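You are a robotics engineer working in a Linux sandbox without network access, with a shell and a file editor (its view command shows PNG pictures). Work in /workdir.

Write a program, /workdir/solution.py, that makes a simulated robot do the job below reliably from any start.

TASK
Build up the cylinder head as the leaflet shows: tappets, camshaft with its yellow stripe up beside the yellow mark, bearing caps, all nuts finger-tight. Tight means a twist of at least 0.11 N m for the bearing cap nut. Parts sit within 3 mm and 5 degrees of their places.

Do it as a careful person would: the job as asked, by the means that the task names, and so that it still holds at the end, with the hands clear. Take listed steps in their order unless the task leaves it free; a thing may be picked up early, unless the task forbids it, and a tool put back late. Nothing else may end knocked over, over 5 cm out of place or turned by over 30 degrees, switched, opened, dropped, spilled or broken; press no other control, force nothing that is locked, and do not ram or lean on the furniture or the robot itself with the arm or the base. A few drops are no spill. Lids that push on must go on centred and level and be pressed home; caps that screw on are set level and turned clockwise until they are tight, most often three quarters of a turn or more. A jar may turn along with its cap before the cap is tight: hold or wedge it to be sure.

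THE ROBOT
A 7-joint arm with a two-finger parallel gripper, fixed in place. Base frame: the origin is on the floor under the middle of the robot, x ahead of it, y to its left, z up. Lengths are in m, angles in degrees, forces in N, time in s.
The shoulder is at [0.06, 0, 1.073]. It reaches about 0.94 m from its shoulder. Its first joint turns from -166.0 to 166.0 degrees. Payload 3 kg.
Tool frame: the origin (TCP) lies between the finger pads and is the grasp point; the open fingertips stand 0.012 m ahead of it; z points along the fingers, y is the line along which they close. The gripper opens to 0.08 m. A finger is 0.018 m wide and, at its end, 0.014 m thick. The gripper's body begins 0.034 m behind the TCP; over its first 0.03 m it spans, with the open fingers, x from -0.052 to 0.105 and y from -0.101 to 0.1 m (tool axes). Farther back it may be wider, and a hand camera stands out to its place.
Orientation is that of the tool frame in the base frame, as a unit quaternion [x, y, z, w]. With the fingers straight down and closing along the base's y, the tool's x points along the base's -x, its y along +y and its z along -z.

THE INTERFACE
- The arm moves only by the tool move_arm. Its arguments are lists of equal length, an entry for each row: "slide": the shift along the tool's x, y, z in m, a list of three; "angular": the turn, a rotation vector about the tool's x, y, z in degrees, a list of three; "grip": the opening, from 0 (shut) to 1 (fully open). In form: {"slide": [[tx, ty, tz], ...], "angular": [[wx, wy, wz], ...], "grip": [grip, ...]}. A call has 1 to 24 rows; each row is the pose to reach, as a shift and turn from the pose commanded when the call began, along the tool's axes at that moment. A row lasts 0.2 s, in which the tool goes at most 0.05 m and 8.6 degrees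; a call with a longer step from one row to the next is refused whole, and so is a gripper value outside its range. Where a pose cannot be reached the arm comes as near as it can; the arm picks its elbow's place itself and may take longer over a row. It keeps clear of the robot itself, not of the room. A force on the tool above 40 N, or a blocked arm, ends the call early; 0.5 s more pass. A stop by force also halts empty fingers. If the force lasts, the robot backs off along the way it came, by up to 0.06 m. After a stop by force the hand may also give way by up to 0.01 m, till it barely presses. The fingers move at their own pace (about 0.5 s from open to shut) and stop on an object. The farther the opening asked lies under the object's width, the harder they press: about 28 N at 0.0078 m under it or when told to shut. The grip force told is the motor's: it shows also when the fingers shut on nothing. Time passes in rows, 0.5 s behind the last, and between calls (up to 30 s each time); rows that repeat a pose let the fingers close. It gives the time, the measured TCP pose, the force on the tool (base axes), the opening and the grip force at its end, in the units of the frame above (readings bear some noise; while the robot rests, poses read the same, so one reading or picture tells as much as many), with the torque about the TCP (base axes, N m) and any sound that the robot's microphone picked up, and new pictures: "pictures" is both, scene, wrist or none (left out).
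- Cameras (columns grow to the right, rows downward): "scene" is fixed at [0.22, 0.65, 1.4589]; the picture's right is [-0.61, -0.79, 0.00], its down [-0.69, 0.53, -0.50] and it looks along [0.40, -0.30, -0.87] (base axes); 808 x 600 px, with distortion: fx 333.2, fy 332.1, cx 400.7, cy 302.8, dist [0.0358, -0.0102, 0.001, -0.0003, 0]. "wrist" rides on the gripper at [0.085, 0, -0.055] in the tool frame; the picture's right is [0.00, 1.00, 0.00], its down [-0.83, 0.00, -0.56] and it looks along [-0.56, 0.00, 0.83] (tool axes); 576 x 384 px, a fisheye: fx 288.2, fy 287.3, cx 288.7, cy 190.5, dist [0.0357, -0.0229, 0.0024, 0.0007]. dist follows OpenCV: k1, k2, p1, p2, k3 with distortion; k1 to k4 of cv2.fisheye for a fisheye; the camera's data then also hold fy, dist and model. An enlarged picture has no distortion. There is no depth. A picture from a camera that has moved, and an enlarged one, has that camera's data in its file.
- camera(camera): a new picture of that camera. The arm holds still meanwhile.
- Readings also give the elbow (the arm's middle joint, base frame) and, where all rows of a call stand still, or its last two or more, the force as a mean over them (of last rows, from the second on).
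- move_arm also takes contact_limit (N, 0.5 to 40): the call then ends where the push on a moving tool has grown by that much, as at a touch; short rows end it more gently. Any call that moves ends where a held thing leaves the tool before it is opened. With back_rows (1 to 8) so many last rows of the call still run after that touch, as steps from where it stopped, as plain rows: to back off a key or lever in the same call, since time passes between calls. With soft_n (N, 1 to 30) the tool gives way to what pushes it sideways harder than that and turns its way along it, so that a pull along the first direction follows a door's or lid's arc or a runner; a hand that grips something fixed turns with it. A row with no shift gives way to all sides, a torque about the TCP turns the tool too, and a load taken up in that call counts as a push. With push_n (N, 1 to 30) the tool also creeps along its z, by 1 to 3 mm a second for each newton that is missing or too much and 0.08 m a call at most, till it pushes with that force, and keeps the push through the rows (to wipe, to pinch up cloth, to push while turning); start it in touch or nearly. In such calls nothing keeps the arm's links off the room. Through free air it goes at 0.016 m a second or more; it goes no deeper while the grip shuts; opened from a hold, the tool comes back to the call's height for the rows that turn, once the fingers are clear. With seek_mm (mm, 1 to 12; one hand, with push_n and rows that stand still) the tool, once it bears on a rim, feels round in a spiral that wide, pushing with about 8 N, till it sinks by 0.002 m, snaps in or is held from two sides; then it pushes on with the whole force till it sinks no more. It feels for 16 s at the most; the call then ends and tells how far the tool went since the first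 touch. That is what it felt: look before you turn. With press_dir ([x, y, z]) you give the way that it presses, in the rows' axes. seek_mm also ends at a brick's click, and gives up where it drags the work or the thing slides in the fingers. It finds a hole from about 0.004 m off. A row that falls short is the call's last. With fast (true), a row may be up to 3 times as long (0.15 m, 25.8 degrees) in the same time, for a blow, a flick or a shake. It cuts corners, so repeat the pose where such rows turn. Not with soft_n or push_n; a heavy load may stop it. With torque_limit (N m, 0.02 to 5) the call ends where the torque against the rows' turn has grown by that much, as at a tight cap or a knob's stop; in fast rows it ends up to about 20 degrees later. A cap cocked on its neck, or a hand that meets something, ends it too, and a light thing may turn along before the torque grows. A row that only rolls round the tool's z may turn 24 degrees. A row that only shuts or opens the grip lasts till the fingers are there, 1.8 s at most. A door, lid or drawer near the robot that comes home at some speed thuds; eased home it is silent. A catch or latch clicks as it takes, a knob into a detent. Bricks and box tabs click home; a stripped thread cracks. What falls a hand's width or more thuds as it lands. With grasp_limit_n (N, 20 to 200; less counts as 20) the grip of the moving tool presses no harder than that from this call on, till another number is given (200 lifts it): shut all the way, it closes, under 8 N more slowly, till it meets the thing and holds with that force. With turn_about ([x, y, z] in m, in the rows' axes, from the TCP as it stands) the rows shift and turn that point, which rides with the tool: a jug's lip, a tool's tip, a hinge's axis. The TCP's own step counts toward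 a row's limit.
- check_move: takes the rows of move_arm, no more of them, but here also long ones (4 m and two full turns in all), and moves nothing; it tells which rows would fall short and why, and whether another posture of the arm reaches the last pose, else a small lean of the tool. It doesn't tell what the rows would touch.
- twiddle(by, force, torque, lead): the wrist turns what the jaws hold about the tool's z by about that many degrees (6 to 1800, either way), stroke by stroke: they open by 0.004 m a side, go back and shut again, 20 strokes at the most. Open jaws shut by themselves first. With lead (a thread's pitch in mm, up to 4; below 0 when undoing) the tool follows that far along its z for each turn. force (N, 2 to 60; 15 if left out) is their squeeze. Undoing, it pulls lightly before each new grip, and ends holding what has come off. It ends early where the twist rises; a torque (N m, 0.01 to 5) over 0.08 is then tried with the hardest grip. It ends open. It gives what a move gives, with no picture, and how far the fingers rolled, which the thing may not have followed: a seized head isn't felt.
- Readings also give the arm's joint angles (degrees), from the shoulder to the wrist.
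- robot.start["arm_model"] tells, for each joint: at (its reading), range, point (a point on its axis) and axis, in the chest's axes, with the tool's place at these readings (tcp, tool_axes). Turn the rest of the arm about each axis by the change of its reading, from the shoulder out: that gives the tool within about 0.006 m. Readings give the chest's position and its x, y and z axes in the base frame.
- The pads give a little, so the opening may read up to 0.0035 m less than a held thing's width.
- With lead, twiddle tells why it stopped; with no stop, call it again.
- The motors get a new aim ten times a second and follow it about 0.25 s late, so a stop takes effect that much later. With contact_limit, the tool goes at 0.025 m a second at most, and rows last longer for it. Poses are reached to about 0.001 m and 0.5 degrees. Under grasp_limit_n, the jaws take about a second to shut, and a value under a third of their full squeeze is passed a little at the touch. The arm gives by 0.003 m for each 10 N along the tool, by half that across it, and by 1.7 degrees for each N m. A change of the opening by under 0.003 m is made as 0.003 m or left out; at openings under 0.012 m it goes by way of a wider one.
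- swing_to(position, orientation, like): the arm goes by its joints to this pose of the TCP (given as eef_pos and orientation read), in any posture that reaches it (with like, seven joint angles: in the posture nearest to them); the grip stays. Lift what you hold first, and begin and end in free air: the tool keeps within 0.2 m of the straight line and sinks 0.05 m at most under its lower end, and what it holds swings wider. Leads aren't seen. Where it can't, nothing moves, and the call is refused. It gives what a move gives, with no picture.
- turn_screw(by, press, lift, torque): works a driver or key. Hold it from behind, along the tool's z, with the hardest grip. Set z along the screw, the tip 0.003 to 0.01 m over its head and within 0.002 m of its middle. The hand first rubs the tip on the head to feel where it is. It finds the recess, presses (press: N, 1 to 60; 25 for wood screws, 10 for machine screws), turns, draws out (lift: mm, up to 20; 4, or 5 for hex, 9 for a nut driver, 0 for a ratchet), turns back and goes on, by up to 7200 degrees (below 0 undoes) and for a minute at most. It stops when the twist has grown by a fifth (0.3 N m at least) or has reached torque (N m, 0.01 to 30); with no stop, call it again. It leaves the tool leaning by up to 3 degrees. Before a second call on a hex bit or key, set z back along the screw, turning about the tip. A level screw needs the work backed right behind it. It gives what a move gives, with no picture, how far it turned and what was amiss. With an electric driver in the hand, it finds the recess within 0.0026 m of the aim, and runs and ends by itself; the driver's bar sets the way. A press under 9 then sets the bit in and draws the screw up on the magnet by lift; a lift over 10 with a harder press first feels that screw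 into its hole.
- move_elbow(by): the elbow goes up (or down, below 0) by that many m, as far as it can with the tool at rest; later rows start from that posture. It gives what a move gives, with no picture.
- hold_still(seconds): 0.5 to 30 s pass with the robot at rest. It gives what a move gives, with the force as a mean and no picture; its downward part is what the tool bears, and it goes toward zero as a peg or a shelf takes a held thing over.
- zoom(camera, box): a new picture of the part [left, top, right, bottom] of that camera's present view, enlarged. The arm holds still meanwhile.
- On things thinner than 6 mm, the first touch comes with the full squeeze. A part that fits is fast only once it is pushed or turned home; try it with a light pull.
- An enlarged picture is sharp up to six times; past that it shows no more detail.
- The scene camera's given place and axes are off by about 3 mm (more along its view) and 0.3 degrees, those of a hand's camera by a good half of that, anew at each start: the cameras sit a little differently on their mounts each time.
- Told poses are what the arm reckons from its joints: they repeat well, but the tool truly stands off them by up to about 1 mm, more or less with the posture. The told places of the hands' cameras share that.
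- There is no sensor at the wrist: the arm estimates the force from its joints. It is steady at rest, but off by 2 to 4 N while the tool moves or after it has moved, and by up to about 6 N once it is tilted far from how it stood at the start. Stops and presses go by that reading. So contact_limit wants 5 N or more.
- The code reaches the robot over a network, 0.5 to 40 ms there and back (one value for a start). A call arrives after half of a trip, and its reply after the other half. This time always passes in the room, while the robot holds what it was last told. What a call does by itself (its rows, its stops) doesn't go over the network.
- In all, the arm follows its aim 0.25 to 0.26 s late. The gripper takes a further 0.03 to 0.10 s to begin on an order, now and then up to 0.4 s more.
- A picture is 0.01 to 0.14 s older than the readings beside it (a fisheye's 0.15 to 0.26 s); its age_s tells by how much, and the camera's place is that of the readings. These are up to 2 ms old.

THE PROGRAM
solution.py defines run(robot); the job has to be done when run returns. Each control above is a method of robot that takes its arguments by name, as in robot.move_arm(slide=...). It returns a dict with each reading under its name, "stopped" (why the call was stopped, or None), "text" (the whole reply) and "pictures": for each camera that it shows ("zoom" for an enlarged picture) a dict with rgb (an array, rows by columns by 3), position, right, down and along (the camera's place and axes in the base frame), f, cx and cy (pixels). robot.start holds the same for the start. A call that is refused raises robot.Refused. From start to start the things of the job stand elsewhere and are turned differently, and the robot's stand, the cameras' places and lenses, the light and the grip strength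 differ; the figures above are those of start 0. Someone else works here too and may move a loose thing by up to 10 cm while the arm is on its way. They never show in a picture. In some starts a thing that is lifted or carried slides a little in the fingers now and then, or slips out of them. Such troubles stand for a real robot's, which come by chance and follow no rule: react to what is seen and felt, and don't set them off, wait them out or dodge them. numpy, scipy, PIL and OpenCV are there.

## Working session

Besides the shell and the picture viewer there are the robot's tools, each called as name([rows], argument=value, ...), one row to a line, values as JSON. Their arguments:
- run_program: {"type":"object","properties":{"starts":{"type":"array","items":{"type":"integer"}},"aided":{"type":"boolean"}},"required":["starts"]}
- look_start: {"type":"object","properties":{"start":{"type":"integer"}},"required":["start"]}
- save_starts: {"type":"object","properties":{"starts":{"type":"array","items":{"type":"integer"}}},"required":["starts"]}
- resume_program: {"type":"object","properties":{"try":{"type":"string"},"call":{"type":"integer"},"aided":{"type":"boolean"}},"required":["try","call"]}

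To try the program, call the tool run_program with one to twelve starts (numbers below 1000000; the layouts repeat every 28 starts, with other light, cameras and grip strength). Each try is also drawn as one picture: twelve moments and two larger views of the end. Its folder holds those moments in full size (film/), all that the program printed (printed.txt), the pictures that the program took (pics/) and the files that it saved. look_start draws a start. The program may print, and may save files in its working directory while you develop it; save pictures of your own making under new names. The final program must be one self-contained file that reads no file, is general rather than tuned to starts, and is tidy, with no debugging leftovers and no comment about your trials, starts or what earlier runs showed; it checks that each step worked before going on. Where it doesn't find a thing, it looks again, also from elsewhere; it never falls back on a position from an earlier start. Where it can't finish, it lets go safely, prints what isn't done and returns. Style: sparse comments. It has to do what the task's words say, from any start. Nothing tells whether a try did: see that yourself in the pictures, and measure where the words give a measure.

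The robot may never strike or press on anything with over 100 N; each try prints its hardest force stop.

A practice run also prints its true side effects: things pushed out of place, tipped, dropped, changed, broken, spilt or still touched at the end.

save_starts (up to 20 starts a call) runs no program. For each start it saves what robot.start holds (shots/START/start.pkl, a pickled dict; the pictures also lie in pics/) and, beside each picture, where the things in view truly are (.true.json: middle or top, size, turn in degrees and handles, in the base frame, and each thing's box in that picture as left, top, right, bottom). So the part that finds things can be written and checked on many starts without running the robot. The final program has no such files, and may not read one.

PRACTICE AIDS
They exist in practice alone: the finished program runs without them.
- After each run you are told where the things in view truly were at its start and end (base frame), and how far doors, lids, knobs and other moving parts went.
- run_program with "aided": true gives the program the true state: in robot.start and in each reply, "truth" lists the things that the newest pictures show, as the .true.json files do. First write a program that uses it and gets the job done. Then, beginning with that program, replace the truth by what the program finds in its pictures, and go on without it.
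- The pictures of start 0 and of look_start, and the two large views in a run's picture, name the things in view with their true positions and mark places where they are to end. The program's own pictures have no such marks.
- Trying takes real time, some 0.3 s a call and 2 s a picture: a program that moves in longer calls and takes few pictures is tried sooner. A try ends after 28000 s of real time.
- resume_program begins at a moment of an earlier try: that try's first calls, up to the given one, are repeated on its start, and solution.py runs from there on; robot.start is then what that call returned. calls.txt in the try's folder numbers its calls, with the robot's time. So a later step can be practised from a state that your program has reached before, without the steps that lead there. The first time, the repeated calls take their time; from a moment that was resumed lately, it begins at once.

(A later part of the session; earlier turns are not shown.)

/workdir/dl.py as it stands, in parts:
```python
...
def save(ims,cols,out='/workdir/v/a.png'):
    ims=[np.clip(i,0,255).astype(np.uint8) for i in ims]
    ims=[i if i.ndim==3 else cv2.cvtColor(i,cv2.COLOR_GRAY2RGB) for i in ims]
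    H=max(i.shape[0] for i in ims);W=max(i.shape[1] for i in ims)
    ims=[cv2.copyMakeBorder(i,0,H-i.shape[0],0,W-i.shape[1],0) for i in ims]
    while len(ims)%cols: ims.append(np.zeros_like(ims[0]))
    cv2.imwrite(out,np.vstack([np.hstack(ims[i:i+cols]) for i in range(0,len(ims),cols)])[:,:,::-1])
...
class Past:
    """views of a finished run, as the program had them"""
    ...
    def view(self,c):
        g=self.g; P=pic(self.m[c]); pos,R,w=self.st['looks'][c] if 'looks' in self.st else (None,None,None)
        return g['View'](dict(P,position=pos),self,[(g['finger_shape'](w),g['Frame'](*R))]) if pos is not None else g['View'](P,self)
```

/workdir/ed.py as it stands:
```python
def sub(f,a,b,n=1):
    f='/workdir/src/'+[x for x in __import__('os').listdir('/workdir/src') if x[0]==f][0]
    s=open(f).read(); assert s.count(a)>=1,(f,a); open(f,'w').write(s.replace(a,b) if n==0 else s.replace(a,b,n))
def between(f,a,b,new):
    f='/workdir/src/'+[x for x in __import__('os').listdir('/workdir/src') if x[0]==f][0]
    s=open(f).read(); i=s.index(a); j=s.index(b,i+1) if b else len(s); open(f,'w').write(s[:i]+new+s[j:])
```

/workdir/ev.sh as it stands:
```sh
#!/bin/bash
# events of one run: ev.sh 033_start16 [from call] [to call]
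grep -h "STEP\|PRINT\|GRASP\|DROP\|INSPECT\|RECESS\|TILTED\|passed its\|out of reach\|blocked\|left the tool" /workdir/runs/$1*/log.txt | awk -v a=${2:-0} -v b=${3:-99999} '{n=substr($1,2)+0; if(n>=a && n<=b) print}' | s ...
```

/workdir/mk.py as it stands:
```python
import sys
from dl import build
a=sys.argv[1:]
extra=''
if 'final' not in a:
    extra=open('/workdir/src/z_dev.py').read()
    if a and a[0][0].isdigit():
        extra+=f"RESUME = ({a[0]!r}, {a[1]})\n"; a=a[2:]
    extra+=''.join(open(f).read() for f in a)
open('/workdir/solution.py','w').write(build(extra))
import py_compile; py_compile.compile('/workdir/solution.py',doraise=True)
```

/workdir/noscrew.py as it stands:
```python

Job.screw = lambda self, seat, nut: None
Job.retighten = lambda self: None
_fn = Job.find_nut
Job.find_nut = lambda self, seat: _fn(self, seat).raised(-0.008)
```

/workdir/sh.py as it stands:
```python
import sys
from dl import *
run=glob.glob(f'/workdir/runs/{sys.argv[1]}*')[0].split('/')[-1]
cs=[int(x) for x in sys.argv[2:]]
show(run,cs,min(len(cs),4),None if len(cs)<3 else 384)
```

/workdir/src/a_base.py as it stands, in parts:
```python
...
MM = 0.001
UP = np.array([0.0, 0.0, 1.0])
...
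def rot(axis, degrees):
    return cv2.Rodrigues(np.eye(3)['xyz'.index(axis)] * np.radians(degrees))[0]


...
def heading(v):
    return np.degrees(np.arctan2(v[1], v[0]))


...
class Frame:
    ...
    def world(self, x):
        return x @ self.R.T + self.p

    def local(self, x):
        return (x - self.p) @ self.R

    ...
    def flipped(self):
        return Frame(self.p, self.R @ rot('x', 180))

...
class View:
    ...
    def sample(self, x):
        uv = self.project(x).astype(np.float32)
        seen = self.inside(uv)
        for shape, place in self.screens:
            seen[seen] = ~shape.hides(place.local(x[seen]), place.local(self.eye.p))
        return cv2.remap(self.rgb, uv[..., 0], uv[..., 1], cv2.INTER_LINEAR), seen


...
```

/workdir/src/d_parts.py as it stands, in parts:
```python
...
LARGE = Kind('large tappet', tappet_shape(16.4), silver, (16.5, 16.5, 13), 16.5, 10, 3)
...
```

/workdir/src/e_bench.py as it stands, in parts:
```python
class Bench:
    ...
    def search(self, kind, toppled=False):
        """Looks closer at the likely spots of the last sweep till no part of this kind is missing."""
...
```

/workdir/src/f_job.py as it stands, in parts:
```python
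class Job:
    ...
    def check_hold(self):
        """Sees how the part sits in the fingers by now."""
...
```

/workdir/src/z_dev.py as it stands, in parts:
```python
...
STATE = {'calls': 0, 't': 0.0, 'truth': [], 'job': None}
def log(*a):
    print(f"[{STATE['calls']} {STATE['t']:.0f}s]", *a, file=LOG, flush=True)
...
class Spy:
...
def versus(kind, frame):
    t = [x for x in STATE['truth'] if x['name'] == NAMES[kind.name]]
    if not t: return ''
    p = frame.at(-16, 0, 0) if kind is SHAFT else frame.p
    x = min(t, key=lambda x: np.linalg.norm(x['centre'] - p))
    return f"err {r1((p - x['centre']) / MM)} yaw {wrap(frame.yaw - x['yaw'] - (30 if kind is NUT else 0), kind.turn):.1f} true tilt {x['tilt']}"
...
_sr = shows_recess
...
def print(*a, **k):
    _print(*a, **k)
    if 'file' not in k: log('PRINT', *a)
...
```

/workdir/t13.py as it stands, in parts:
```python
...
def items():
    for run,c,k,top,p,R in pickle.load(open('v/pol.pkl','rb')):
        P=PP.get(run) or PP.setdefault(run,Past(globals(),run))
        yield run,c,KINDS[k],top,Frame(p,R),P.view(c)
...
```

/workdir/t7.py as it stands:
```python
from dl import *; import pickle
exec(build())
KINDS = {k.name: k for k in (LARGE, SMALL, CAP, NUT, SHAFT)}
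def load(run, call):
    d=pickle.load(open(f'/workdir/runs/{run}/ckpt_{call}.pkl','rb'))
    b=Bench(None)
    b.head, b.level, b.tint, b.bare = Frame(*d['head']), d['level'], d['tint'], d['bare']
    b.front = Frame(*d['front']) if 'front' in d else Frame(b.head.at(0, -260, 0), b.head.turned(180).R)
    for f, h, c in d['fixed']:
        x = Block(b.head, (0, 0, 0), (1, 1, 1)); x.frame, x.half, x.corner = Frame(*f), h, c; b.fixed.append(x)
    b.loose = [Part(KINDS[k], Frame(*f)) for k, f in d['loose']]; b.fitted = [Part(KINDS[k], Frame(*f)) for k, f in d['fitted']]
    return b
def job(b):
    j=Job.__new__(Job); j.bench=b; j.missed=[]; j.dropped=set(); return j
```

```bash
cd /workdir && for d in runs/039_*; do echo $(basename $d) g$(grep -h " mv " $d/log.txt | tail -4 | head -1 | awk '{for(i=1;i<=NF;i++) if($i=="w") print $(i+2)}') $(grep TURNED $d/log.txt | tail -n +7 | awk '{print $NF}'); done; grep "passed its" runs/039_start26/log.txt | cut -c1-150; ./ev.sh 039_start26 0 230 130 | grep -v RECESS; awk '/STEP 6/,/STEP 7/' runs/039_start3/log.txt | grep "PRINT\|INSP\|fit cam.*share 0.[4-9]" | cut -c1-130 | awk 'NR%2==1 || /PRINT/' | head -20
```

```text
039_start16 g0.1 9.6 0.7 10.3 0.6 9.4 1.0 0.0 0.1 0.1 0.2
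039_start17 g0.1 8.8 0.3 9.9 0.0 9.3 0.1 0.2 0.6 0.1 0.1
039_start22 g0.0 8.8 0.3 9.3 0.7 9.2 0.1 0.2 0.5 0.0 0.0
039_start24 g0.1 10.7 0.0 8.9 0.6 9.3 0.3 0.2 0.1 0.3 0.1
039_start26 g0.1 10.7 0.8 8.6 2.4 9.6 0.2 0.2 0.9 0.9 0.0
039_start3 g0.0 9.3 0.4 9.6 0.1 9.4 1.1 0.1 0.1 0.3 0.2
039_start4 g0.0 9.5 0.1 8.3 1.1 10.0 0.3 0.2 0.1 0.1 0.2
[627 1139s]   mv 13 {'contact_limit': 6} [0.7081, 0.0005, 0.894] F [-0.4, -1.1, 1.9] Mz 0.13 w 0.0122 37.3 j [-13, 30, 14, 104, -10, 47, -84] elb 1.31
[30] INSPECT [0.663, 0.472] [] missing [0, 0, 3, 6]
[32] INSPECT [0.847, -0.265] [] missing [0, 0, 0, 0]
[32] STEP 0 large 1 ['large', -129] call 32
[35] GRASP large [651.0, 424.0, 757.0] lies 0 final True tilt 0 askew 0 shift 0.0 w 33.0 room 20.2 
[46] STEP 1 large 2 ['large', -29] call 46
[48] GRASP large [604.0, 510.0, 757.0] lies 2 final True tilt 0 askew 0 shift 0.0 w 33.0 room 21.4 
[59] STEP 2 large 3 ['large', 71] call 59
[61] GRASP large [735.0, 476.0, 757.0] lies 0 final False tilt 20 askew 0 shift 0.0 w 33.0 room 15.3 
[66]   mv 24  [0.7364, 0.477, 0.9254] F [1.3, 0.1, 1.9] Mz 0.01 w 0.0 28.7 j [15, 58, 34, 64, -43, 50, -145] elb 1.18 STOP stopped
[66] PRINT large 3: a large slipped out of the fingers
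[70] INSPECT [0.736, 0.477] ['large'] missing [0, 0, 0, 0]
[73] GRASP large [735.0, 475.0, 757.0] lies 0 final False tilt 20 askew 0 shift 0.0 w 33.0 room 15.9 
[86] GRASP large [552.0, -155.0, 753.0] lies 0 final True tilt 0 askew 0 shift 0.0 w 33.0 room 50.0 
[98] STEP 3 small 1 ['small', -71] call 98
[100] GRASP small [585.0, 441.0, 757.0] lies 0 final True tilt 0 askew 0 shift 0.0 w 28.0 room 34.2 
[104]   mv 5  [0.5851, 0.4417, 0.8009] F [0.1, -0.1, 0.7] Mz -0.08 w 0.0 28.9 j [11, 52, 34, 92, -36, 48, -70] elb 1.22 STOP stopp
[104] PRINT small 1: a small slipped out of the fingers
[107] INSPECT [0.585, 0.442] ['small'] missing [0, 0, 0, 0]
[109] GRASP small [585.0, 441.0, 757.0] lies 0 final True tilt 0 askew 0 shift 0.0 w 28.0 room 34.9 
[121] STEP 4 small 2 ['small', 29] call 121
[123] GRASP small [717.0, 407.0, 757.0] lies 0 final True tilt 0 askew 0 shift 0.0 w 28.0 room 37.6 
[138] GRASP small [669.0, 494.0, 757.0] lies 0 final True tilt 0 askew 0 shift 0.0 w 28.0 room 50.0 
[152] GRASP small [573.0, -301.0, 754.0] lies 94 final False tilt -20 askew 24 shift 0.0 w 28.0 room 50.0 
[164] GRASP small [568.0, -307.0, 753.0] lies 0 final True tilt 0 askew 0 shift 0.0 w 28.0 room 50.0 
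[177] GRASP small [569.0, -297.0, 754.0] lies 90 final False tilt -20 askew 20 shift 0.0 w 28.0 room 50.0 
[189] GRASP small [573.0, -303.0, 753.0] lies 1 final True tilt 0 askew 1 shift 0.0 w 28.0 room 50.0 
[201] STEP 5 small 3 ['small', 129] call 201
[203] GRASP small [541.0, -148.0, 754.0] lies 90 final False tilt -20 askew 20 shift 0.0 w 28.0 room 34.3 
[215] GRASP small [537.0, -157.0, 753.0] lies 0 final True tilt 0 askew 0 shift 0.0 w 28.0 room 40.3 
[219]   mv 5  [0.5369, -0.1566, 0.7969] F [0.6, -1.4, -0.1] Mz -0.06 w 0.0 27.0 j [-30, 23, 11, 136, -11, 21, -160] elb 1.33 STOP 
[219] PRINT small 3: a small slipped out of the fingers
[223] INSPECT [0.537, -0.157] ['small'] missing [0, 0, 0, 0]
[225] GRASP small [536.0, -161.0, 753.0] lies 0 final True tilt 0 askew 0 shift 0.0 w 28.0 room 50.0 
[156 288s] fit camshaft [221.8, 315.2, 769.2] yaw -44.89 tilt 1.3 moved [-1.1, 1.4, 0.6] [0.0, -1.3, 0.1] share 0.47 
[156 288s] fit camshaft [217.7, 311.6, 769.4] yaw -44.96 tilt 1.0 moved [-0.0, 0.3, 0.8] [0.0, -1.0, -1.0] share 0.7 
[158 291s] fit camshaft [217.8, 311.6, 769.2] yaw -45.03 tilt 0.9 moved [0.0, 0.1, -0.2] [0.0, 0.1, -0.1] share 0.66 
[165 303s] PRINT camshaft: a camshaft slipped out of the fingers
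[183 339s] fit camshaft [219.7, 314.7, 771.2] yaw -44.60 tilt 0.5 moved [-0.1, 1.8, 2.6] [0.0, -0.5, 0.4] share 0.46 
[183 339s] fit camshaft [216.4, 311.6, 769.2] yaw -44.67 tilt 0.9 moved [-0.3, 0.0, 0.6] [-0.0, -0.9, -0.7] share 0.69 
[185 341s] fit camshaft [216.4, 311.7, 769.2] yaw -44.81 tilt 0.9 moved [-0.1, 0.1, 0.0] [0.0, -0.1, -0.1] share 0.63 
[193 355s] fit camshaft [305.2, 516.3, 892.3] yaw -45.37 tilt 0.6 moved [0.3, 0.0, 0.6] [-0.0, 0.0, 0.4] share 0.78 
[200 367s] fit camshaft [305.7, 518.0, 849.2] yaw -44.81 tilt 1.0 moved [-0.4, 0.5, 1.1] [0.0, -1.0, 0.2] share 0.63 
[200 367s] fit camshaft [306.6, 518.9, 849.4] yaw -44.14 tilt 1.0 moved [-0.3, -1.1, 1.3] [0.0, -1.0, -0.1] share 0.5 
[202 369s] fit camshaft [306.0, 517.7, 848.8] yaw -44.81 tilt 0.6 moved [0.5, 0.0, -0.4] [0.0, 0.4, 0.0] share 0.59 
```

```bash
cd /workdir && grep -h RECESS runs/039_*/log.txt runs/037_*/log.txt | cut -c1-50 | tr '\n' ';'; python3 sh.py 039_start26 $(grep RECESS runs/039_start26/log.txt | grep small | awk '{print substr($1,2)}' | head -8)
```

```text
[63 135s] RECESS large tappet 1.0 ;[90 179s] RECESS large tappet 6.7 ;[91 177s] RECESS large tappet 3.0 ;[114 214s] RECESS small tappet 5.6 ;[128 234s] RECESS small tappet 9.8 ;[143 259s] RECESS small tappet 7.9 ;[169 305s] RECESS small tappet 21.8 ;[194 345s] RECESS small tappet 3.2 ;[230 406s] RECESS small tappet 43.6 ;[255 449s] RECESS small tappet 3.4 ;[142 260s] RECESS small tappet 3.0 ;
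```

View /workdir/v/a.png

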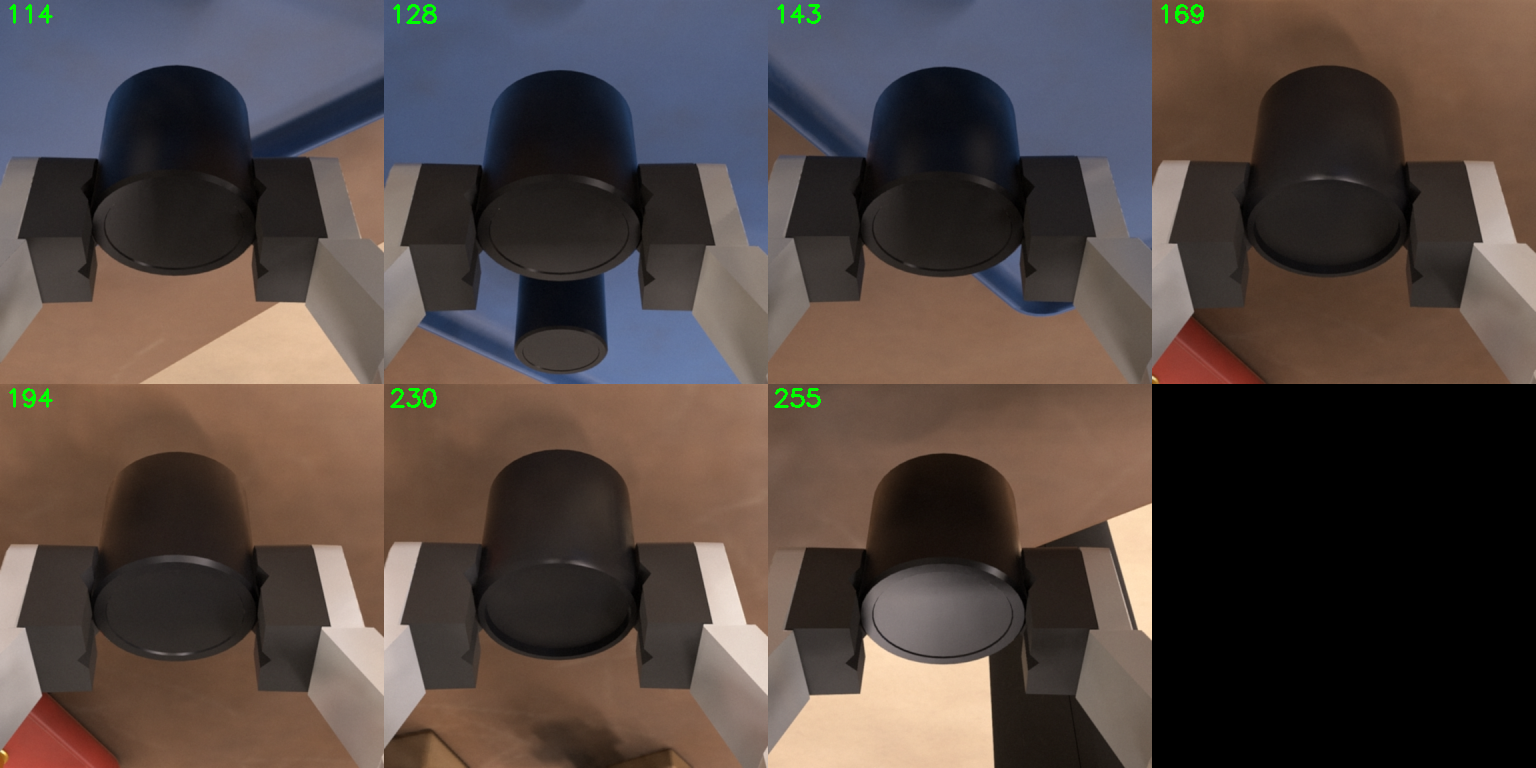

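```bash
cd /workdir && grep -l RECESS runs/*/log.txt | tr '\n' ' '; cat > t24.py <<'E'
from t7 import *
import re
data=[]
for d in sorted(glob.glob('runs/0[23]*')):
    run=d[5:]
    if not os.path.exists(d+'/state.pkl') or run[:3]<'024': continue
    try: P=Past(globals(),run)
    except Exception: continue
    if not P.st.get('looks') or not P.st.get('fits'): continue
    last={}
    for c,name,p,R,p0,R0,s in P.st['fits']:
        if 'tappet' in name and c in P.st['looks'] and np.ndim(s)==0:
            pos,(tp,tR),w=P.st['looks'][c]
            if abs(w-KINDS[name].least+0.0011)<0.0015 and np.linalg.norm(p-tp)<0.012 and tR[2,2]<-0.995 and abs(R[2,2])>0.98:
                if c not in last or s>last[c][3]-0.02: last[c]=(name,p,R,s)
    for c,(name,p,R,s) in last.items():
        if c not in P.m: continue
        kind=KINDS[name]; f=Frame(p,R); f=f if R[2,2]>0 else f.flipped()
        t=[x for x in (P.st.get('truths') or {}).get(c,[]) if 'tappet' in x['name'] and np.linalg.norm(x['centre']-p)<0.005]
        label=t[0]['tilt']>90 if t else (run,c) in [('039_start26',169),('039_start26',230)] if run[:3] in('039','037') else None
        v=P.view(c)
        away = heading(f.local(v.eye.p)) + 180
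        arc = np.array([rot('z', away + a)[:, 0] for a in np.arange(-70, 70.1, 0.5)]) * (kind.half[0] - 2.2 * MM)
        rgb = v.sample(f.world(arc[:, None] + UP * (kind.half[2] - np.arange(-2, 6.01, 0.1) * MM)[:, None]))[0]
        data.append((run,c,name,label,rgb,s))
pickle.dump(data,open('v/rec.pkl','wb'))
print(len(data),[sum(x[3] is l or x[3]==l for x in data) for l in (True,False,None)])
E
python3 t24.py; cat > t25.py <<'E'
from dl import *; import pickle
data=pickle.load(open('v/rec.pkl','rb'))
def old(rgb):
    g=cv2.blur(np.log(rgb[20:-20,35:56].mean(2)+20),(5,21)); return np.percentile(np.ptp(g,axis=1),80)
tops=sorted([x for x in data if not x[3]],key=lambda x:-old(x[4]))[:24]
ims=[]
for x in [x for x in data if x[3]]+tops:
    g=np.log(x[4].mean(2)+20).T; g=np.clip((g-np.median(g[45:]))*400+140,0,255)
    im=cv2.cvtColor(g.astype(np.uint8),cv2.COLOR_GRAY2RGB); cv2.putText(im,f"{x[0][1:3]}.{x[0][9:]} {x[1]} {x[2][0]} {x[3]} {100*old(x[4]):.0f}",(2,78),0,0.4,(255,0,0),1); ims.append(im)
save(ims,5)
E
python3 t25.py
```

```text
runs/033_start16/log.txt runs/033_start17/log.txt runs/033_start20/log.txt runs/033_start22/log.txt runs/033_start26/log.txt runs/039_start24/log.txt runs/039_start26/log.txt runs/039_start4/log.txt 0 [0, 0, 0]Traceback (most recent call last):
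  File "/workdir/t25.py", line 10, in <module>
    save(ims,5)
    ~~~~^^^^^^^
  File "/workdir/dl.py", line 21, in save
    H=max(i.shape[0] for i in ims);W=max(i.shape[1] for i in ims)
ValueError: max() iterable argument is empty
```

View /workdir/v/a.png

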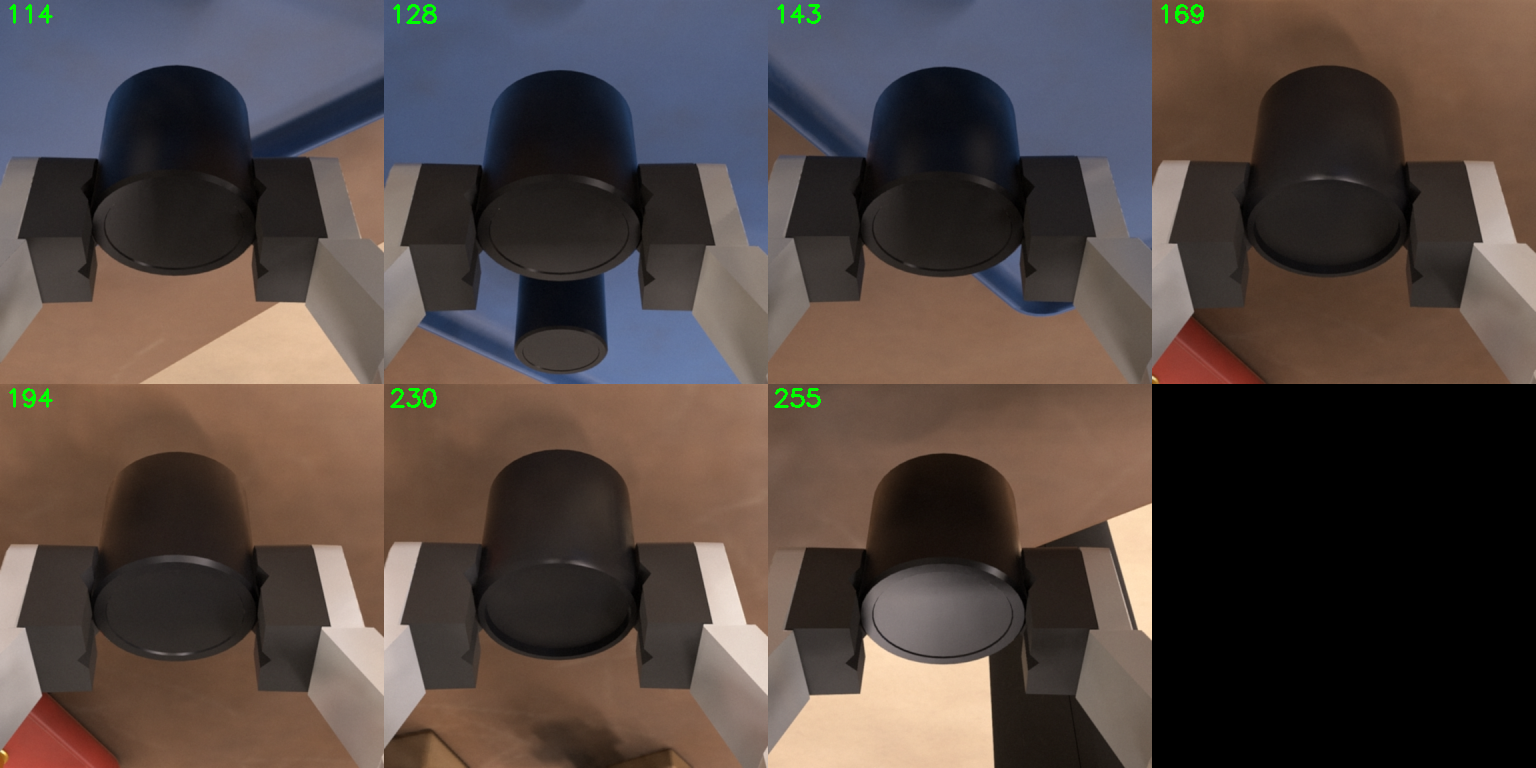

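```bash
cd /workdir && sed -i 's/p-tp)<0.012/p-tp)<0.025/' t24.py && python3 t24.py && python3 t25.py
```

```text
277 [4, 273, 0]
```

View /workdir/v/a.png

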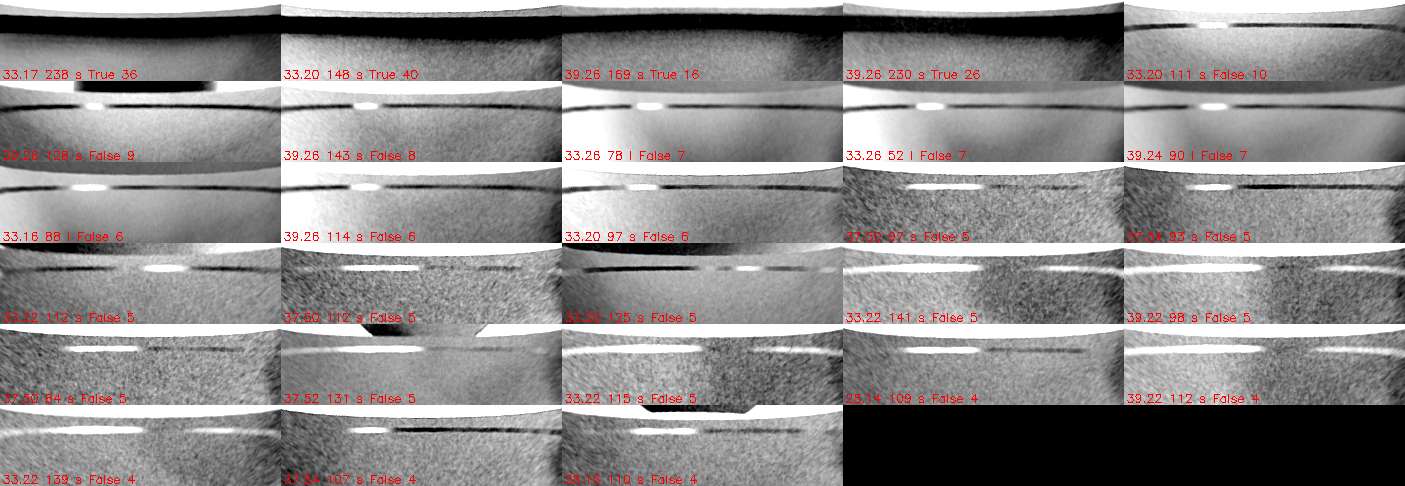

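```bash
cd /workdir && cat > t26.py <<'E'
from dl import *; import pickle
data=pickle.load(open('v/rec.pkl','rb'))
depth=np.arange(-2,6.01,0.1)
def new(rgb,q=60):
    g=cv2.blur(np.log(rgb[20:-20].mean(2)+20),(1,21))
    wall,near,far=(np.median(g[:,(depth>a)&(depth<a+1.7)],axis=1) for a in (-0.1,2.6,4.3))
    return np.percentile(abs(wall-near-1.2*(near-far)),q)
for q in (30,50,70):
  for name in ('large tappet','small tappet'):
    print(q,name,'tops',np.round(sorted([100*new(x[4],q) for x in data if not x[3] and x[2]==name])[-5:],1),'bottoms',np.round([100*new(x[4],q) for x in data if x[3] and x[2]==name],1))
E
python3 t26.py; grep -c "180$\|tilt 180" runs/03[01]*/log.txt runs/029*/log.txt runs/034*/log.txt; grep -h "TILTED large.* 180" runs/0[23]*/log.txt | head
```

```text
30 large tappet tops [2.1 2.3 2.7 2.8 3. ] bottoms []
30 small tappet tops [2.8 2.9 3.2 5.  5.2] bottoms [46.8 53.1 38.6 35.5]
50 large tappet tops [4.2 4.5 5.  5.7 5.7] bottoms []
50 small tappet tops [4.3 4.7 5.  6.  6.6] bottoms [51.7 57.6 40.5 39.5]
70 large tappet tops [7.4 7.6 7.7 8.6 9.8] bottoms []
70 small tappet tops [6.4 6.5 7.  7.2 8.5] bottoms [63.  58.8 42.9 50.7]
runs/030_start16/log.txt:0
runs/031_start17/log.txt:10
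runs/029_start16/log.txt:0
runs/034_start16/log.txt:0
[66 135s] TILTED large silver tappet [0.045, 0.593, 0.753] 146.0 180
[72 161s] TILTED large silver tappet [-0.044, 0.581, 0.753] -125.0 180
[49 115s] TILTED large silver tappet [0.011, 0.613, 0.757] 180.0 90
[75 172s] TILTED large silver tappet [0.103, 0.651, 0.753] -149.0 180
```

```bash
cd /workdir && python3 - <<'E'
import glob,re
for f in sorted(glob.glob('runs/0[23]*/log.txt')):
    L=open(f).read().split('\n')
    for i,l in enumerate(L):
        if 'slipped out' in l and 'PRINT' in l and not any('DROP' in x for x in L[i-2:i]):
            mv=[x for x in L[max(0,i-40):i] if '  mv' in x]
            k=max(j for j,x in enumerate(mv) if 'contact_limit' in x)
            print(f[5:-8],l.split('PRINT')[1][:16],[ (re.search(r'mv (\d+)',x)[1], re.search(r', ([\d.]+)\] F',x)[1][:5], (re.search(r'in row (\d+)',x) or [0,''])[1]) for x in mv[k+2:]])
E
python3 - <<'E'
import sys; sys.path.insert(0,'/workdir')
from ed import *
between('c','def shows_recess',None,'''def shows_recess(kind, frame, view):
    """Whether the end of a tappet that faces the camera is the hollow one: its far wall breaks the smooth shading."""
    away = heading(frame.local(view.eye.p)) + 180
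    arc = np.array([rot('z', away + a)[:, 0] for a in np.arange(-60, 60.1, 0.5)]) * (kind.half[0] - 2.2 * MM)

    def shade(depth):
        band = UP * (kind.half[2] - np.arange(depth, depth + 1.7, 0.1) * MM)[:, None]
        rgb = view.sample(frame.world(arc[:, None] + band))[0]
        return np.median(cv2.blur(np.log(rgb.mean(2) + 20), (1, 21)), axis=1)

    wall, near, far = shade(0), shade(2.6), shade(4.3)
    return np.percentile(abs(wall - near - 1.2 * (near - far)), 50) > 0.11
''')
between('z','_sr = shows_recess','_print = print','''_sr = shows_recess
def shows_recess(kind, frame, view):
    r = _sr(kind, frame, view)
    log('RECESS', kind.name, r, versus(kind, frame))
    return r
''')
E
```

```text
024_start3  large tappet: a [('5', '0.8', ''), ('19', '0.928', '6')]
024_start4  camshaft: a cam [('5', '0.803', '5')]
027_start10  a nut slipped o [('2', '0.939', '2')]
028_start16  small tappet: a [('5', '0.794', ''), ('15', '0.924', '4')]
028_start17  bearing cap: a  [('5', '0.795', ''), ('16', '0.929', '7')]
033_start16  large tappet 2: [('5', '0.802', '5')]
033_start16  small tappet 1: [('5', '0.795', '5')]
033_start17  large tappet 1: [('5', '0.801', ''), ('14', '0.929', '5')]
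033_start17  small tappet 1: [('5', '0.802', ''), ('15', '0.929', '6')]
033_start17  small tappet 3: [('5', '0.795', '5')]
033_start17  small tappet 3: [('5', '0.795', ''), ('5', '0.888', '5')]
033_start20  small tappet 2: [('5', '0.801', ''), ('24', '0.930', '5')]
037_start54  bearing cap 1:  [('5', '0.791', '5')]
039_start24  large tappet 2: [('5', '0.802', ''), ('24', '0.900', '4')]
039_start26  large tappet 3: [('5', '0.795', ''), ('24', '0.925', '4')]
039_start26  small tappet 1: [('5', '0.800', '4')]
039_start26  small tappet 3: [('5', '0.796', '5')]
039_start3  camshaft: a cam [('5', '0.803', ''), ('13', '0.917', '4')]
039_start4  small tappet 3: [('5', '0.797', '5')]
```

```bash
cd /workdir && cat > drop2.py <<'E'

import random
DROP_P = {'large tappet': 0.4, 'small tappet': 0.4, 'bearing cap': 0.6, 'nut': 0.5, 'camshaft': 0.7}
_lift = Job.lift
DROPS = {}
def _lf(self, part, frame):
    _lift(self, part, frame)
    rng = STATE.setdefault('rng', random.Random(int(self.bench.head.p[0] * 1e6)))
    step = STATE.get('step', 0)
    if step not in DROPS and rng.random() < DROP_P[part.kind.name]: STATE['drop'] = rng.randint(0, 5)
    DROPS[step] = 1
Job.lift = _lf
_call = Spy.__getattr__
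def _ga(self, name):
    f = _call(self, name)
    def g(**k):
        row = STATE.get('drop')
        if name == 'move_arm' and row is not None and len(k['grip']) > row + 4 and k['grip'][0] == 0:
            STATE['drop'] = None
            w = STATE['job'].arm.width / 0.08
            k['grip'] = [min(1, w + 0.06) if row <= i < row + 3 else 0 for i in range(row + 5)]
            for key in ('slide', 'angular'): k[key] = k[key][:row + 5]
            log('DROP', row)
            r = f(**k)
            STATE['job'].arm.aim = Frame(r['eef_pos'], Rotation.from_quat(r['orientation']).as_matrix())
            r['stopped'] = 'the held thing left the tool'
            return r
        return f(**k)
    return g
Spy.__getattr__ = _ga
E
cat > flip.py <<'E'

_rwu = Job.right_way_up
def _r(self):
    if self.arm.held.kind is LARGE and not STATE.get('flipped'):
        STATE['flipped'] = 1; self.dropped.add(LARGE); self.check_hold(); self.hold = self.hold.flipped(); log('DROP forced flip')
        return False
    return _rwu(self)
Job.right_way_up = _r
E
python3 mk.py noscrew.py drop2.py flip.py
```

```text
(no output)
```

run_program(starts=[57,63,65,69,77,79], aided=true)

```text
start 57: the program ran to its end; ended at 166 s after 81 calls; force stops 0; side effects: none; picture: runs/040_start57/film.png
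truly, at the start (base frame, m): large silver tappet middle [0.198, 0.621, 0.757], turned -45.0 degrees; small black tappet middle [0.249, 0.57, 0.757], turned -45.0 degrees; large silver tappet middle [0.297, 0.619, 0.757], turned -45.0 degrees; small black tappet middle [0.246, 0.669, 0.757], turned -45.0 degrees; large silver tappet middle [0.294, 0.718, 0.757], turned -45.0 degrees; small black tappet middle [0.345, 0.667, 0.757], turned -45.0 degrees; camshaft middle [0.382, 0.366, 0.769], turned -37.0 degrees; bearing cap middle [0.722, 0.413, 0.754], turned -39.0 degrees; bearing cap middle [0.762, 0.377, 0.754], turned -44.0 degrees; bearing cap middle [0.803, 0.342, 0.754], turned -40.0 degrees; bearing cap nut middle [0.669, 0.353, 0.749], turned -41.0 degrees; bearing cap nut middle [0.636, 0.316, 0.749], turned -32.0 degrees; bearing cap nut middle [0.71, 0.317, 0.749], turned -24.0 degrees; bearing cap nut middle [0.676, 0.28, 0.749], turned -15.0 degrees; bearing cap nut middle [0.75, 0.282, 0.749], turned -7.0 degrees; bearing cap nut middle [0.717, 0.244, 0.749], turned 2.0 degrees
truly, at the end (base frame, m): large silver tappet middle [0.198, 0.621, 0.757], turned -45.0 degrees; small black tappet middle [0.249, 0.57, 0.757], turned -45.0 degrees; large silver tappet middle [0.297, 0.619, 0.757], turned -45.0 degrees; small black tappet middle [0.246, 0.669, 0.757], turned -45.0 degrees; large silver tappet middle [0.294, 0.718, 0.757], turned -45.0 degrees; small black tappet middle [0.345, 0.667, 0.757], turned -45.0 degrees; camshaft middle [0.382, 0.366, 0.769], turned -37.0 degrees; bearing cap middle [0.722, 0.413, 0.754], turned -39.0 degrees; bearing cap middle [0.762, 0.377, 0.754], turned -44.0 degrees; bearing cap middle [0.803, 0.342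, 0.754], turned -40.0 degrees; bearing cap nut middle [0.669, 0.353, 0.749], turned -41.0 degrees; bearing cap nut middle [0.636, 0.316, 0.749], turned -32.0 degrees; bearing cap nut middle [0.75, 0.282, 0.749], turned -7.0 degrees; camshaft rest middle [0.394, 0.357, 0.754], turned -37.0 degrees; tappet tray middle [0.272, 0.644, 0.746], turned -45.0 degrees; cylinder head leaflet middle [0.654, 0.746, 0.873], turned -52.0 degrees
Stopped: the cylinder head was not found. Not done: finding the head, finding the parts, large tappet 1, large tappet 2, large tappet 3, small tappet 1, small tappet 2, small tappet 3, camshaft, bearing cap 1, bearing cap 2, bearing cap 3, nut 1, nut 2, nut 3, nut 4, nut 5, nut 6, going round the nuts.
real 95 cpu 7 loose 0 fitted 0

start 63: the program ran to its end; ended at 790 s after 469 calls; force stops 0; side effects: none; picture: runs/040_start63/film.png
truly, at the start (base frame, m): large silver tappet middle [0.214, 0.724, 0.757], turned -73.0 degrees; small black tappet middle [0.235, 0.656, 0.757], turned -73.0 degrees; large silver tappet middle [0.3, 0.675, 0.757], turned -73.0 degrees; small black tappet middle [0.279, 0.744, 0.757], turned -73.0 degrees; large silver tappet middle [0.345, 0.763, 0.757], turned -73.0 degrees; small black tappet middle [0.365, 0.694, 0.757], turned -73.0 degrees; camshaft middle [0.443, 0.385, 0.769], turned -40.0 degrees; bearing cap middle [0.75, 0.29, 0.754], turned -49.0 degrees; bearing cap middle [0.784, 0.248, 0.754], turned -54.0 degrees; bearing cap middle [0.818, 0.206, 0.754], turned -50.0 degrees; bearing cap nut middle [0.688, 0.24, 0.749], turned -51.0 degrees; bearing cap nut middle [0.649, 0.208, 0.749], turned -42.0 degrees; bearing cap nut middle [0.722, 0.198,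 0.749], turned -34.0 degrees; bearing cap nut middle [0.683, 0.166, 0.749], turned -25.0 degrees; bearing cap nut middle [0.756, 0.156, 0.749], turned -17.0 degrees; bearing cap nut middle [0.717, 0.124, 0.749], turned -8.0 degrees
truly, at the end (base frame, m): large silver tappet middle [0.497, 0.609, 0.82], turned -106.0 degrees; large silver tappet middle [0.639, 0.468, 0.82], turned -110.0 degrees; small black tappet middle [0.609, 0.497, 0.82], turned -95.0 degrees; large silver tappet middle [0.568, 0.538, 0.82], turned 94.0 degrees; small black tappet middle [0.68, 0.426, 0.82], turned -95.0 degrees; camshaft middle [0.578, 0.528, 0.848], turned -45.0 degrees; bearing cap middle [0.588, 0.518, 0.859], turned -45.0 degrees; bearing cap middle [0.517, 0.588, 0.859], turned -45.0 degrees; bearing cap middle [0.659, 0.447, 0.859], turned -45.0 degrees; bearing cap nut middle [0.676, 0.464, 0.881], turned -16.0 degrees; bearing cap nut middle [0.642, 0.43, 0.881], turned 45.0 degrees; bearing cap nut middle [0.501, 0.571, 0.881], turned -15.0 degrees; bearing cap nut middle [0.605, 0.535, 0.881], turned 44.0 degrees; bearing cap nut middle [0.535, 0.605, 0.881], turned -15.0 degrees; bearing cap nut middle [0.571, 0.501, 0.881], turned 45.0 degrees; camshaft rest middle [0.455, 0.375, 0.754], turned -40.0 degrees
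large tappet 2: a large tappet slipped out of the fingers
small tappet 1: a small tappet slipped out of the fingers
small tappet 3: a small tappet slipped out of the fingers
bearing cap 1: a bearing cap slipped out of the fingers
bearing cap 3: a bearing cap slipped out of the fingers
nut 4: a nut slipped out of the fingers
nut 5: a nut slipped out of the fingers
nut 6: a nut slipped out of the fingers
real 565 cpu 51 loose 0 fitted 16

start 65: the program ran to its end; ended at 367 s after 205 calls; force stops 0; side effects: none; picture: runs/040_start65/film.png
truly, at the start (base frame, m): large silver tappet middle [0.131, 0.651, 0.757], turned -36.0 degrees; small black tappet middle [0.189, 0.609, 0.757], turned -36.0 degrees; large silver tappet middle [0.229, 0.664, 0.757], turned -36.0 degrees; small black tappet middle [0.171, 0.706, 0.757], turned -36.0 degrees; large silver tappet middle [0.211, 0.761, 0.757], turned -36.0 degrees; small black tappet middle [0.269, 0.719, 0.757], turned -36.0 degrees; camshaft middle [0.379, 0.392, 0.769], turned -35.0 degrees; bearing cap middle [0.691, 0.309, 0.754], turned -52.0 degrees; bearing cap middle [0.723, 0.266, 0.754], turned -57.0 degrees; bearing cap middle [0.755, 0.222, 0.754], turned -53.0 degrees; bearing cap nut middle [0.627, 0.261, 0.749], turned -54.0 degrees; bearing cap nut middle [0.586, 0.232, 0.749], turned -45.0 degrees; bearing cap nut middle [0.659, 0.218, 0.749], turned -37.0 degrees; bearing cap nut middle [0.618, 0.188, 0.749], turned -28.0 degrees; bearing cap nut middle [0.691, 0.175, 0.749], turned -20.0 degrees; bearing cap nut middle [0.651, 0.145, 0.749], turned -11.0 degrees
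truly, at the end (base frame, m): large silver tappet middle [0.051, 0.728, 0.753], turned 11.0 degrees; small black tappet middle [0.189, 0.609, 0.757], turned -36.0 degrees; large silver tappet middle [0.391, 0.644, 0.82], turned -98.0 degrees; small black tappet middle [0.171, 0.706, 0.757], turned -36.0 degrees; large silver tappet middle [0.462, 0.574, 0.82], turned -75.0 degrees; small black tappet middle [0.269, 0.719, 0.757], turned -36.0 degrees; camshaft middle [0.379, 0.392, 0.769], turned -35.0 degrees; bearing cap middle [0.691, 0.309, 0.754], turned -52.0 degrees; bearing cap middle [0.723, 0.266, 0.754], turned -57.0 degrees; bearing cap middle [0.755, 0.222, 0.754], turned -53.0 degrees; bearing cap nut middle [0.627, 0.261, 0.749], turned -54.0 degrees; bearing cap nut middle [0.586, 0.232, 0.749], turned -45.0 degrees; bearing cap nut middle [0.659, 0.218, 0.749], turned -37.0 degrees; bearing cap nut middle [0.618, 0.188, 0.749], turned -28.0 degrees; bearing cap nut middle [0.691, 0.175, 0.749], turned -20.0 degrees; bearing cap nut middle [0.651, 0.145, 0.749], turned -11.0 degrees
large tappet 3: a large tappet slipped out of the fingers
Stopped: no large tappet could be taken. Not done: large tappet 3, small tappet 1, small tappet 2, small tappet 3, camshaft, bearing cap 1, bearing cap 2, bearing cap 3, nut 1, nut 2, nut 3, nut 4, nut 5, nut 6, going round the nuts.
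real 253 cpu 39 loose 14 fitted 2

start 69: the program ran to its end; ended at 840 s after 456 calls; force stops 0; side effects: none; picture: runs/040_start69/film.png
truly, at the start (base frame, m): large silver tappet middle [0.459, 0.561, 0.757], turned -117.0 degrees; small black tappet middle [0.426, 0.497, 0.757], turned -117.0 degrees; large silver tappet middle [0.487, 0.466, 0.757], turned -117.0 degrees; small black tappet middle [0.52, 0.53, 0.757], turned -117.0 degrees; large silver tappet middle [0.58, 0.499, 0.757], turned -117.0 degrees; small black tappet middle [0.547, 0.435, 0.757], turned -117.0 degrees; camshaft middle [0.427, 0.17, 0.769], turned -94.0 degrees; bearing cap middle [0.653, -0.158, 0.754], turned -89.0 degrees; bearing cap middle [0.652, -0.212, 0.754], turned -94.0 degrees; bearing cap middle [0.651, -0.266, 0.754], turned -90.0 degrees; bearing cap nut middle [0.573, -0.156, 0.749], turned -91.0 degrees; bearing cap nut middle [0.523, -0.156, 0.749], turned -82.0 degrees; bearing cap nut middle [0.572, -0.21, 0.749], turned -74.0 degrees; bearing cap nut middle [0.522, -0.21, 0.749], turned -65.0 degrees; bearing cap nut middle [0.572, -0.264, 0.749], turned -57.0 degrees; bearing cap nut middle [0.522, -0.264, 0.749], turned -48.0 degrees
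truly, at the end (base frame, m): small black tappet middle [0.582, 0.021, 0.82], turned -166.0 degrees; small black tappet middle [0.582, 0.121, 0.82], turned -174.0 degrees; small black tappet middle [0.582, 0.221, 0.82], turned -156.0 degrees; camshaft middle [0.582, 0.165, 0.848], turned -90.0 degrees; bearing cap middle [0.582, 0.05, 0.859], turned -90.0 degrees; bearing cap middle [0.582, 0.15, 0.859], turned -90.0 degrees; bearing cap middle [0.582, 0.25, 0.859], turned -90.0 degrees; bearing cap nut middle [0.606, 0.05, 0.881], turned 0.0 degrees; bearing cap nut middle [0.606, 0.25, 0.881], turned -120.0 degrees; bearing cap nut middle [0.558, 0.25, 0.881], turned -60.0 degrees; bearing cap nut middle [0.606, 0.15, 0.881], turned -1.0 degrees; bearing cap nut middle [0.558, 0.05, 0.881], turned -60.0 degrees; bearing cap nut middle [0.558, 0.15, 0.881], turned 0.0 degrees; cylinder head leaflet middle [0.83, 0.171, 0.873], turned -88.0 degrees; camshaft rest middle [0.43, 0.154, 0.754], turned -93.0 degrees; bearing cap tray middle [0.598, -0.211, 0.746], turned -91.0 degrees
large tappet 2: a large tappet slipped out of the fingers
small tappet 1: a small tappet slipped out of the fingers
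small tappet 2: a small tappet slipped out of the fingers
camshaft: a camshaft slipped out of the fingers
bearing cap 1: a bearing cap slipped out of the fingers
bearing cap 2: a bearing cap slipped out of the fingers
nut 5: a nut slipped out of the fingers
nut 6: a nut slipped out of the fingers
real 597 cpu 58 loose 0 fitted 16

start 77: the program ran to its end; ended at 916 s after 485 calls; force stops 0; side effects: none; picture: runs/040_start77/film.png
truly, at the start (base frame, m): large silver tappet middle [0.05, 0.696, 0.757], turned -53.0 degrees; small black tappet middle [0.093, 0.639, 0.757], turned -53.0 degrees; large silver tappet middle [0.148, 0.679, 0.757], turned -53.0 degrees; small black tappet middle [0.104, 0.737, 0.757], turned -53.0 degrees; large silver tappet middle [0.159, 0.778, 0.757], turned -53.0 degrees; small black tappet middle [0.202, 0.72, 0.757], turned -53.0 degrees; camshaft middle [0.205, 0.335, 0.769], turned -40.0 degrees; bearing cap middle [0.658, 0.355, 0.754], turned -42.0 degrees; bearing cap middle [0.697, 0.317, 0.754], turned -47.0 degrees; bearing cap middle [0.736, 0.28, 0.754], turned -43.0 degrees; bearing cap nut middle [0.603, 0.297, 0.749], turned -44.0 degrees; bearing cap nut middle [0.569, 0.261, 0.749], turned -35.0 degrees; bearing cap nut middle [0.642, 0.26, 0.749], turned -27.0 degrees; bearing cap nut middle [0.607, 0.224, 0.749], turned -18.0 degrees; bearing cap nut middle [0.681, 0.222, 0.749], turned -10.0 degrees; bearing cap nut middle [0.646, 0.186, 0.749], turned -1.0 degrees
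truly, at the end (base frame, m): large silver tappet middle [0.426, 0.397, 0.82], turned -117.0 degrees; large silver tappet middle [0.285, 0.538, 0.82], turned -160.0 degrees; large silver tappet middle [0.356, 0.467, 0.82], turned -90.0 degrees; small black tappet middle [0.397, 0.426, 0.82], turned -88.0 degrees; camshaft middle [0.365, 0.458, 0.848], turned -45.0 degrees; bearing cap middle [0.376, 0.447, 0.859], turned -45.0 degrees; bearing cap middle [0.305, 0.518, 0.859], turned -45.0 degrees; bearing cap middle [0.447, 0.376, 0.859], turned -45.0 degrees; bearing cap nut middle [0.393, 0.464, 0.881], turned -15.0 degrees; bearing cap nut middle [0.359, 0.43, 0.881], turned -15.0 degrees; bearing cap nut middle [0.288, 0.501, 0.881], turned 44.0 degrees; bearing cap nut middle [0.322, 0.535, 0.881], turned -15.0 degrees; bearing cap nut middle [0.43, 0.359, 0.881], turned -75.0 degrees; bearing cap nut middle [0.464, 0.393, 0.881], turned 103.0 degrees; bearing cap tray middle [0.66, 0.279, 0.746], turned -44.0 degrees; camshaft rest middle [0.217, 0.325, 0.754], turned -40.0 degrees
small tappet 1: a small tappet slipped out of the fingers
small tappet 3: a small tappet slipped out of the fingers
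camshaft: a camshaft slipped out of the fingers
bearing cap 2: a bearing cap slipped out of the fingers
bearing cap 3: a bearing cap slipped out of the fingers
nut 1: a nut slipped out of the fingers
nut 2: a nut slipped out of the fingers
nut 3: a nut slipped out of the fingers
nut 4: the fingers met something above a nut
nut 5: a nut slipped out of the fingers
nut 6: a nut slipped out of the fingers
real 635 cpu 65 loose 0 fitted 16

start 79: the program ran to its end; ended at 679 s after 382 calls; force stops 0; side effects: none; picture: runs/040_start79/film.png
truly, at the start (base frame, m): large silver tappet middle [0.09, 0.562, 0.757], turned -49.0 degrees; small black tappet middle [0.137, 0.508, 0.757], turned -49.0 degrees; large silver tappet middle [0.189, 0.552, 0.757], turned -49.0 degrees; small black tappet middle [0.141, 0.607, 0.757], turned -49.0 degrees; large silver tappet middle [0.192, 0.651, 0.757], turned -49.0 degrees; small black tappet middle [0.24, 0.597, 0.757], turned -49.0 degrees; camshaft middle [0.375, 0.284, 0.769], turned -35.0 degrees; bearing cap middle [0.743, 0.224, 0.754], turned -40.0 degrees; bearing cap middle [0.783, 0.188, 0.754], turned -45.0 degrees; bearing cap middle [0.823, 0.152, 0.754], turned -41.0 degrees; bearing cap nut middle [0.69, 0.165, 0.749], turned -42.0 degrees; bearing cap nut middle [0.656, 0.128, 0.749], turned -33.0 degrees; bearing cap nut middle [0.73, 0.129, 0.749], turned -25.0 degrees; bearing cap nut middle [0.696, 0.092, 0.749], turned -16.0 degrees; bearing cap nut middle [0.77, 0.093, 0.749], turned -8.0 degrees; bearing cap nut middle [0.737, 0.055, 0.749], turned 1.0 degrees
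truly, at the end (base frame, m): small black tappet middle [0.432, 0.461, 0.82], turned -84.0 degrees; large silver tappet middle [0.462, 0.432, 0.82], turned -83.0 degrees; small black tappet middle [0.502, 0.391, 0.82], turned -82.0 degrees; large silver tappet middle [0.532, 0.362, 0.82], turned -85.0 degrees; small black tappet middle [0.573, 0.32, 0.82], turned -73.0 degrees; camshaft middle [0.472, 0.422, 0.848], turned -45.0 degrees; bearing cap middle [0.482, 0.412, 0.859], turned -45.0 degrees; bearing cap middle [0.412, 0.482, 0.859], turned -45.0 degrees; bearing cap middle [0.553, 0.341, 0.859], turned -45.0 degrees; bearing cap nut middle [0.395, 0.465, 0.881], turned -15.0 degrees; bearing cap nut middle [0.499, 0.429, 0.881], turned 45.0 degrees; bearing cap nut middle [0.57, 0.358, 0.881], turned -15.0 degrees; bearing cap nut middle [0.465, 0.395, 0.881], turned 46.0 degrees; bearing cap nut middle [0.536, 0.324, 0.881], turned 106.0 degrees; bearing cap nut middle [0.429, 0.499, 0.881], turned 105.0 degrees; camshaft rest middle [0.387, 0.276, 0.754], turned -35.0 degrees
large tappet 1: a large tappet slipped out of the fingers
camshaft: a camshaft slipped out of the fingers
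bearing cap 3: a bearing cap slipped out of the fingers
nut 1: a nut slipped out of the fingers
nut 2: a nut slipped out of the fingers
nut 3: a nut slipped out of the fingers
nut 5: a nut slipped out of the fingers
real 489 cpu 51 loose 0 fitted 16
```

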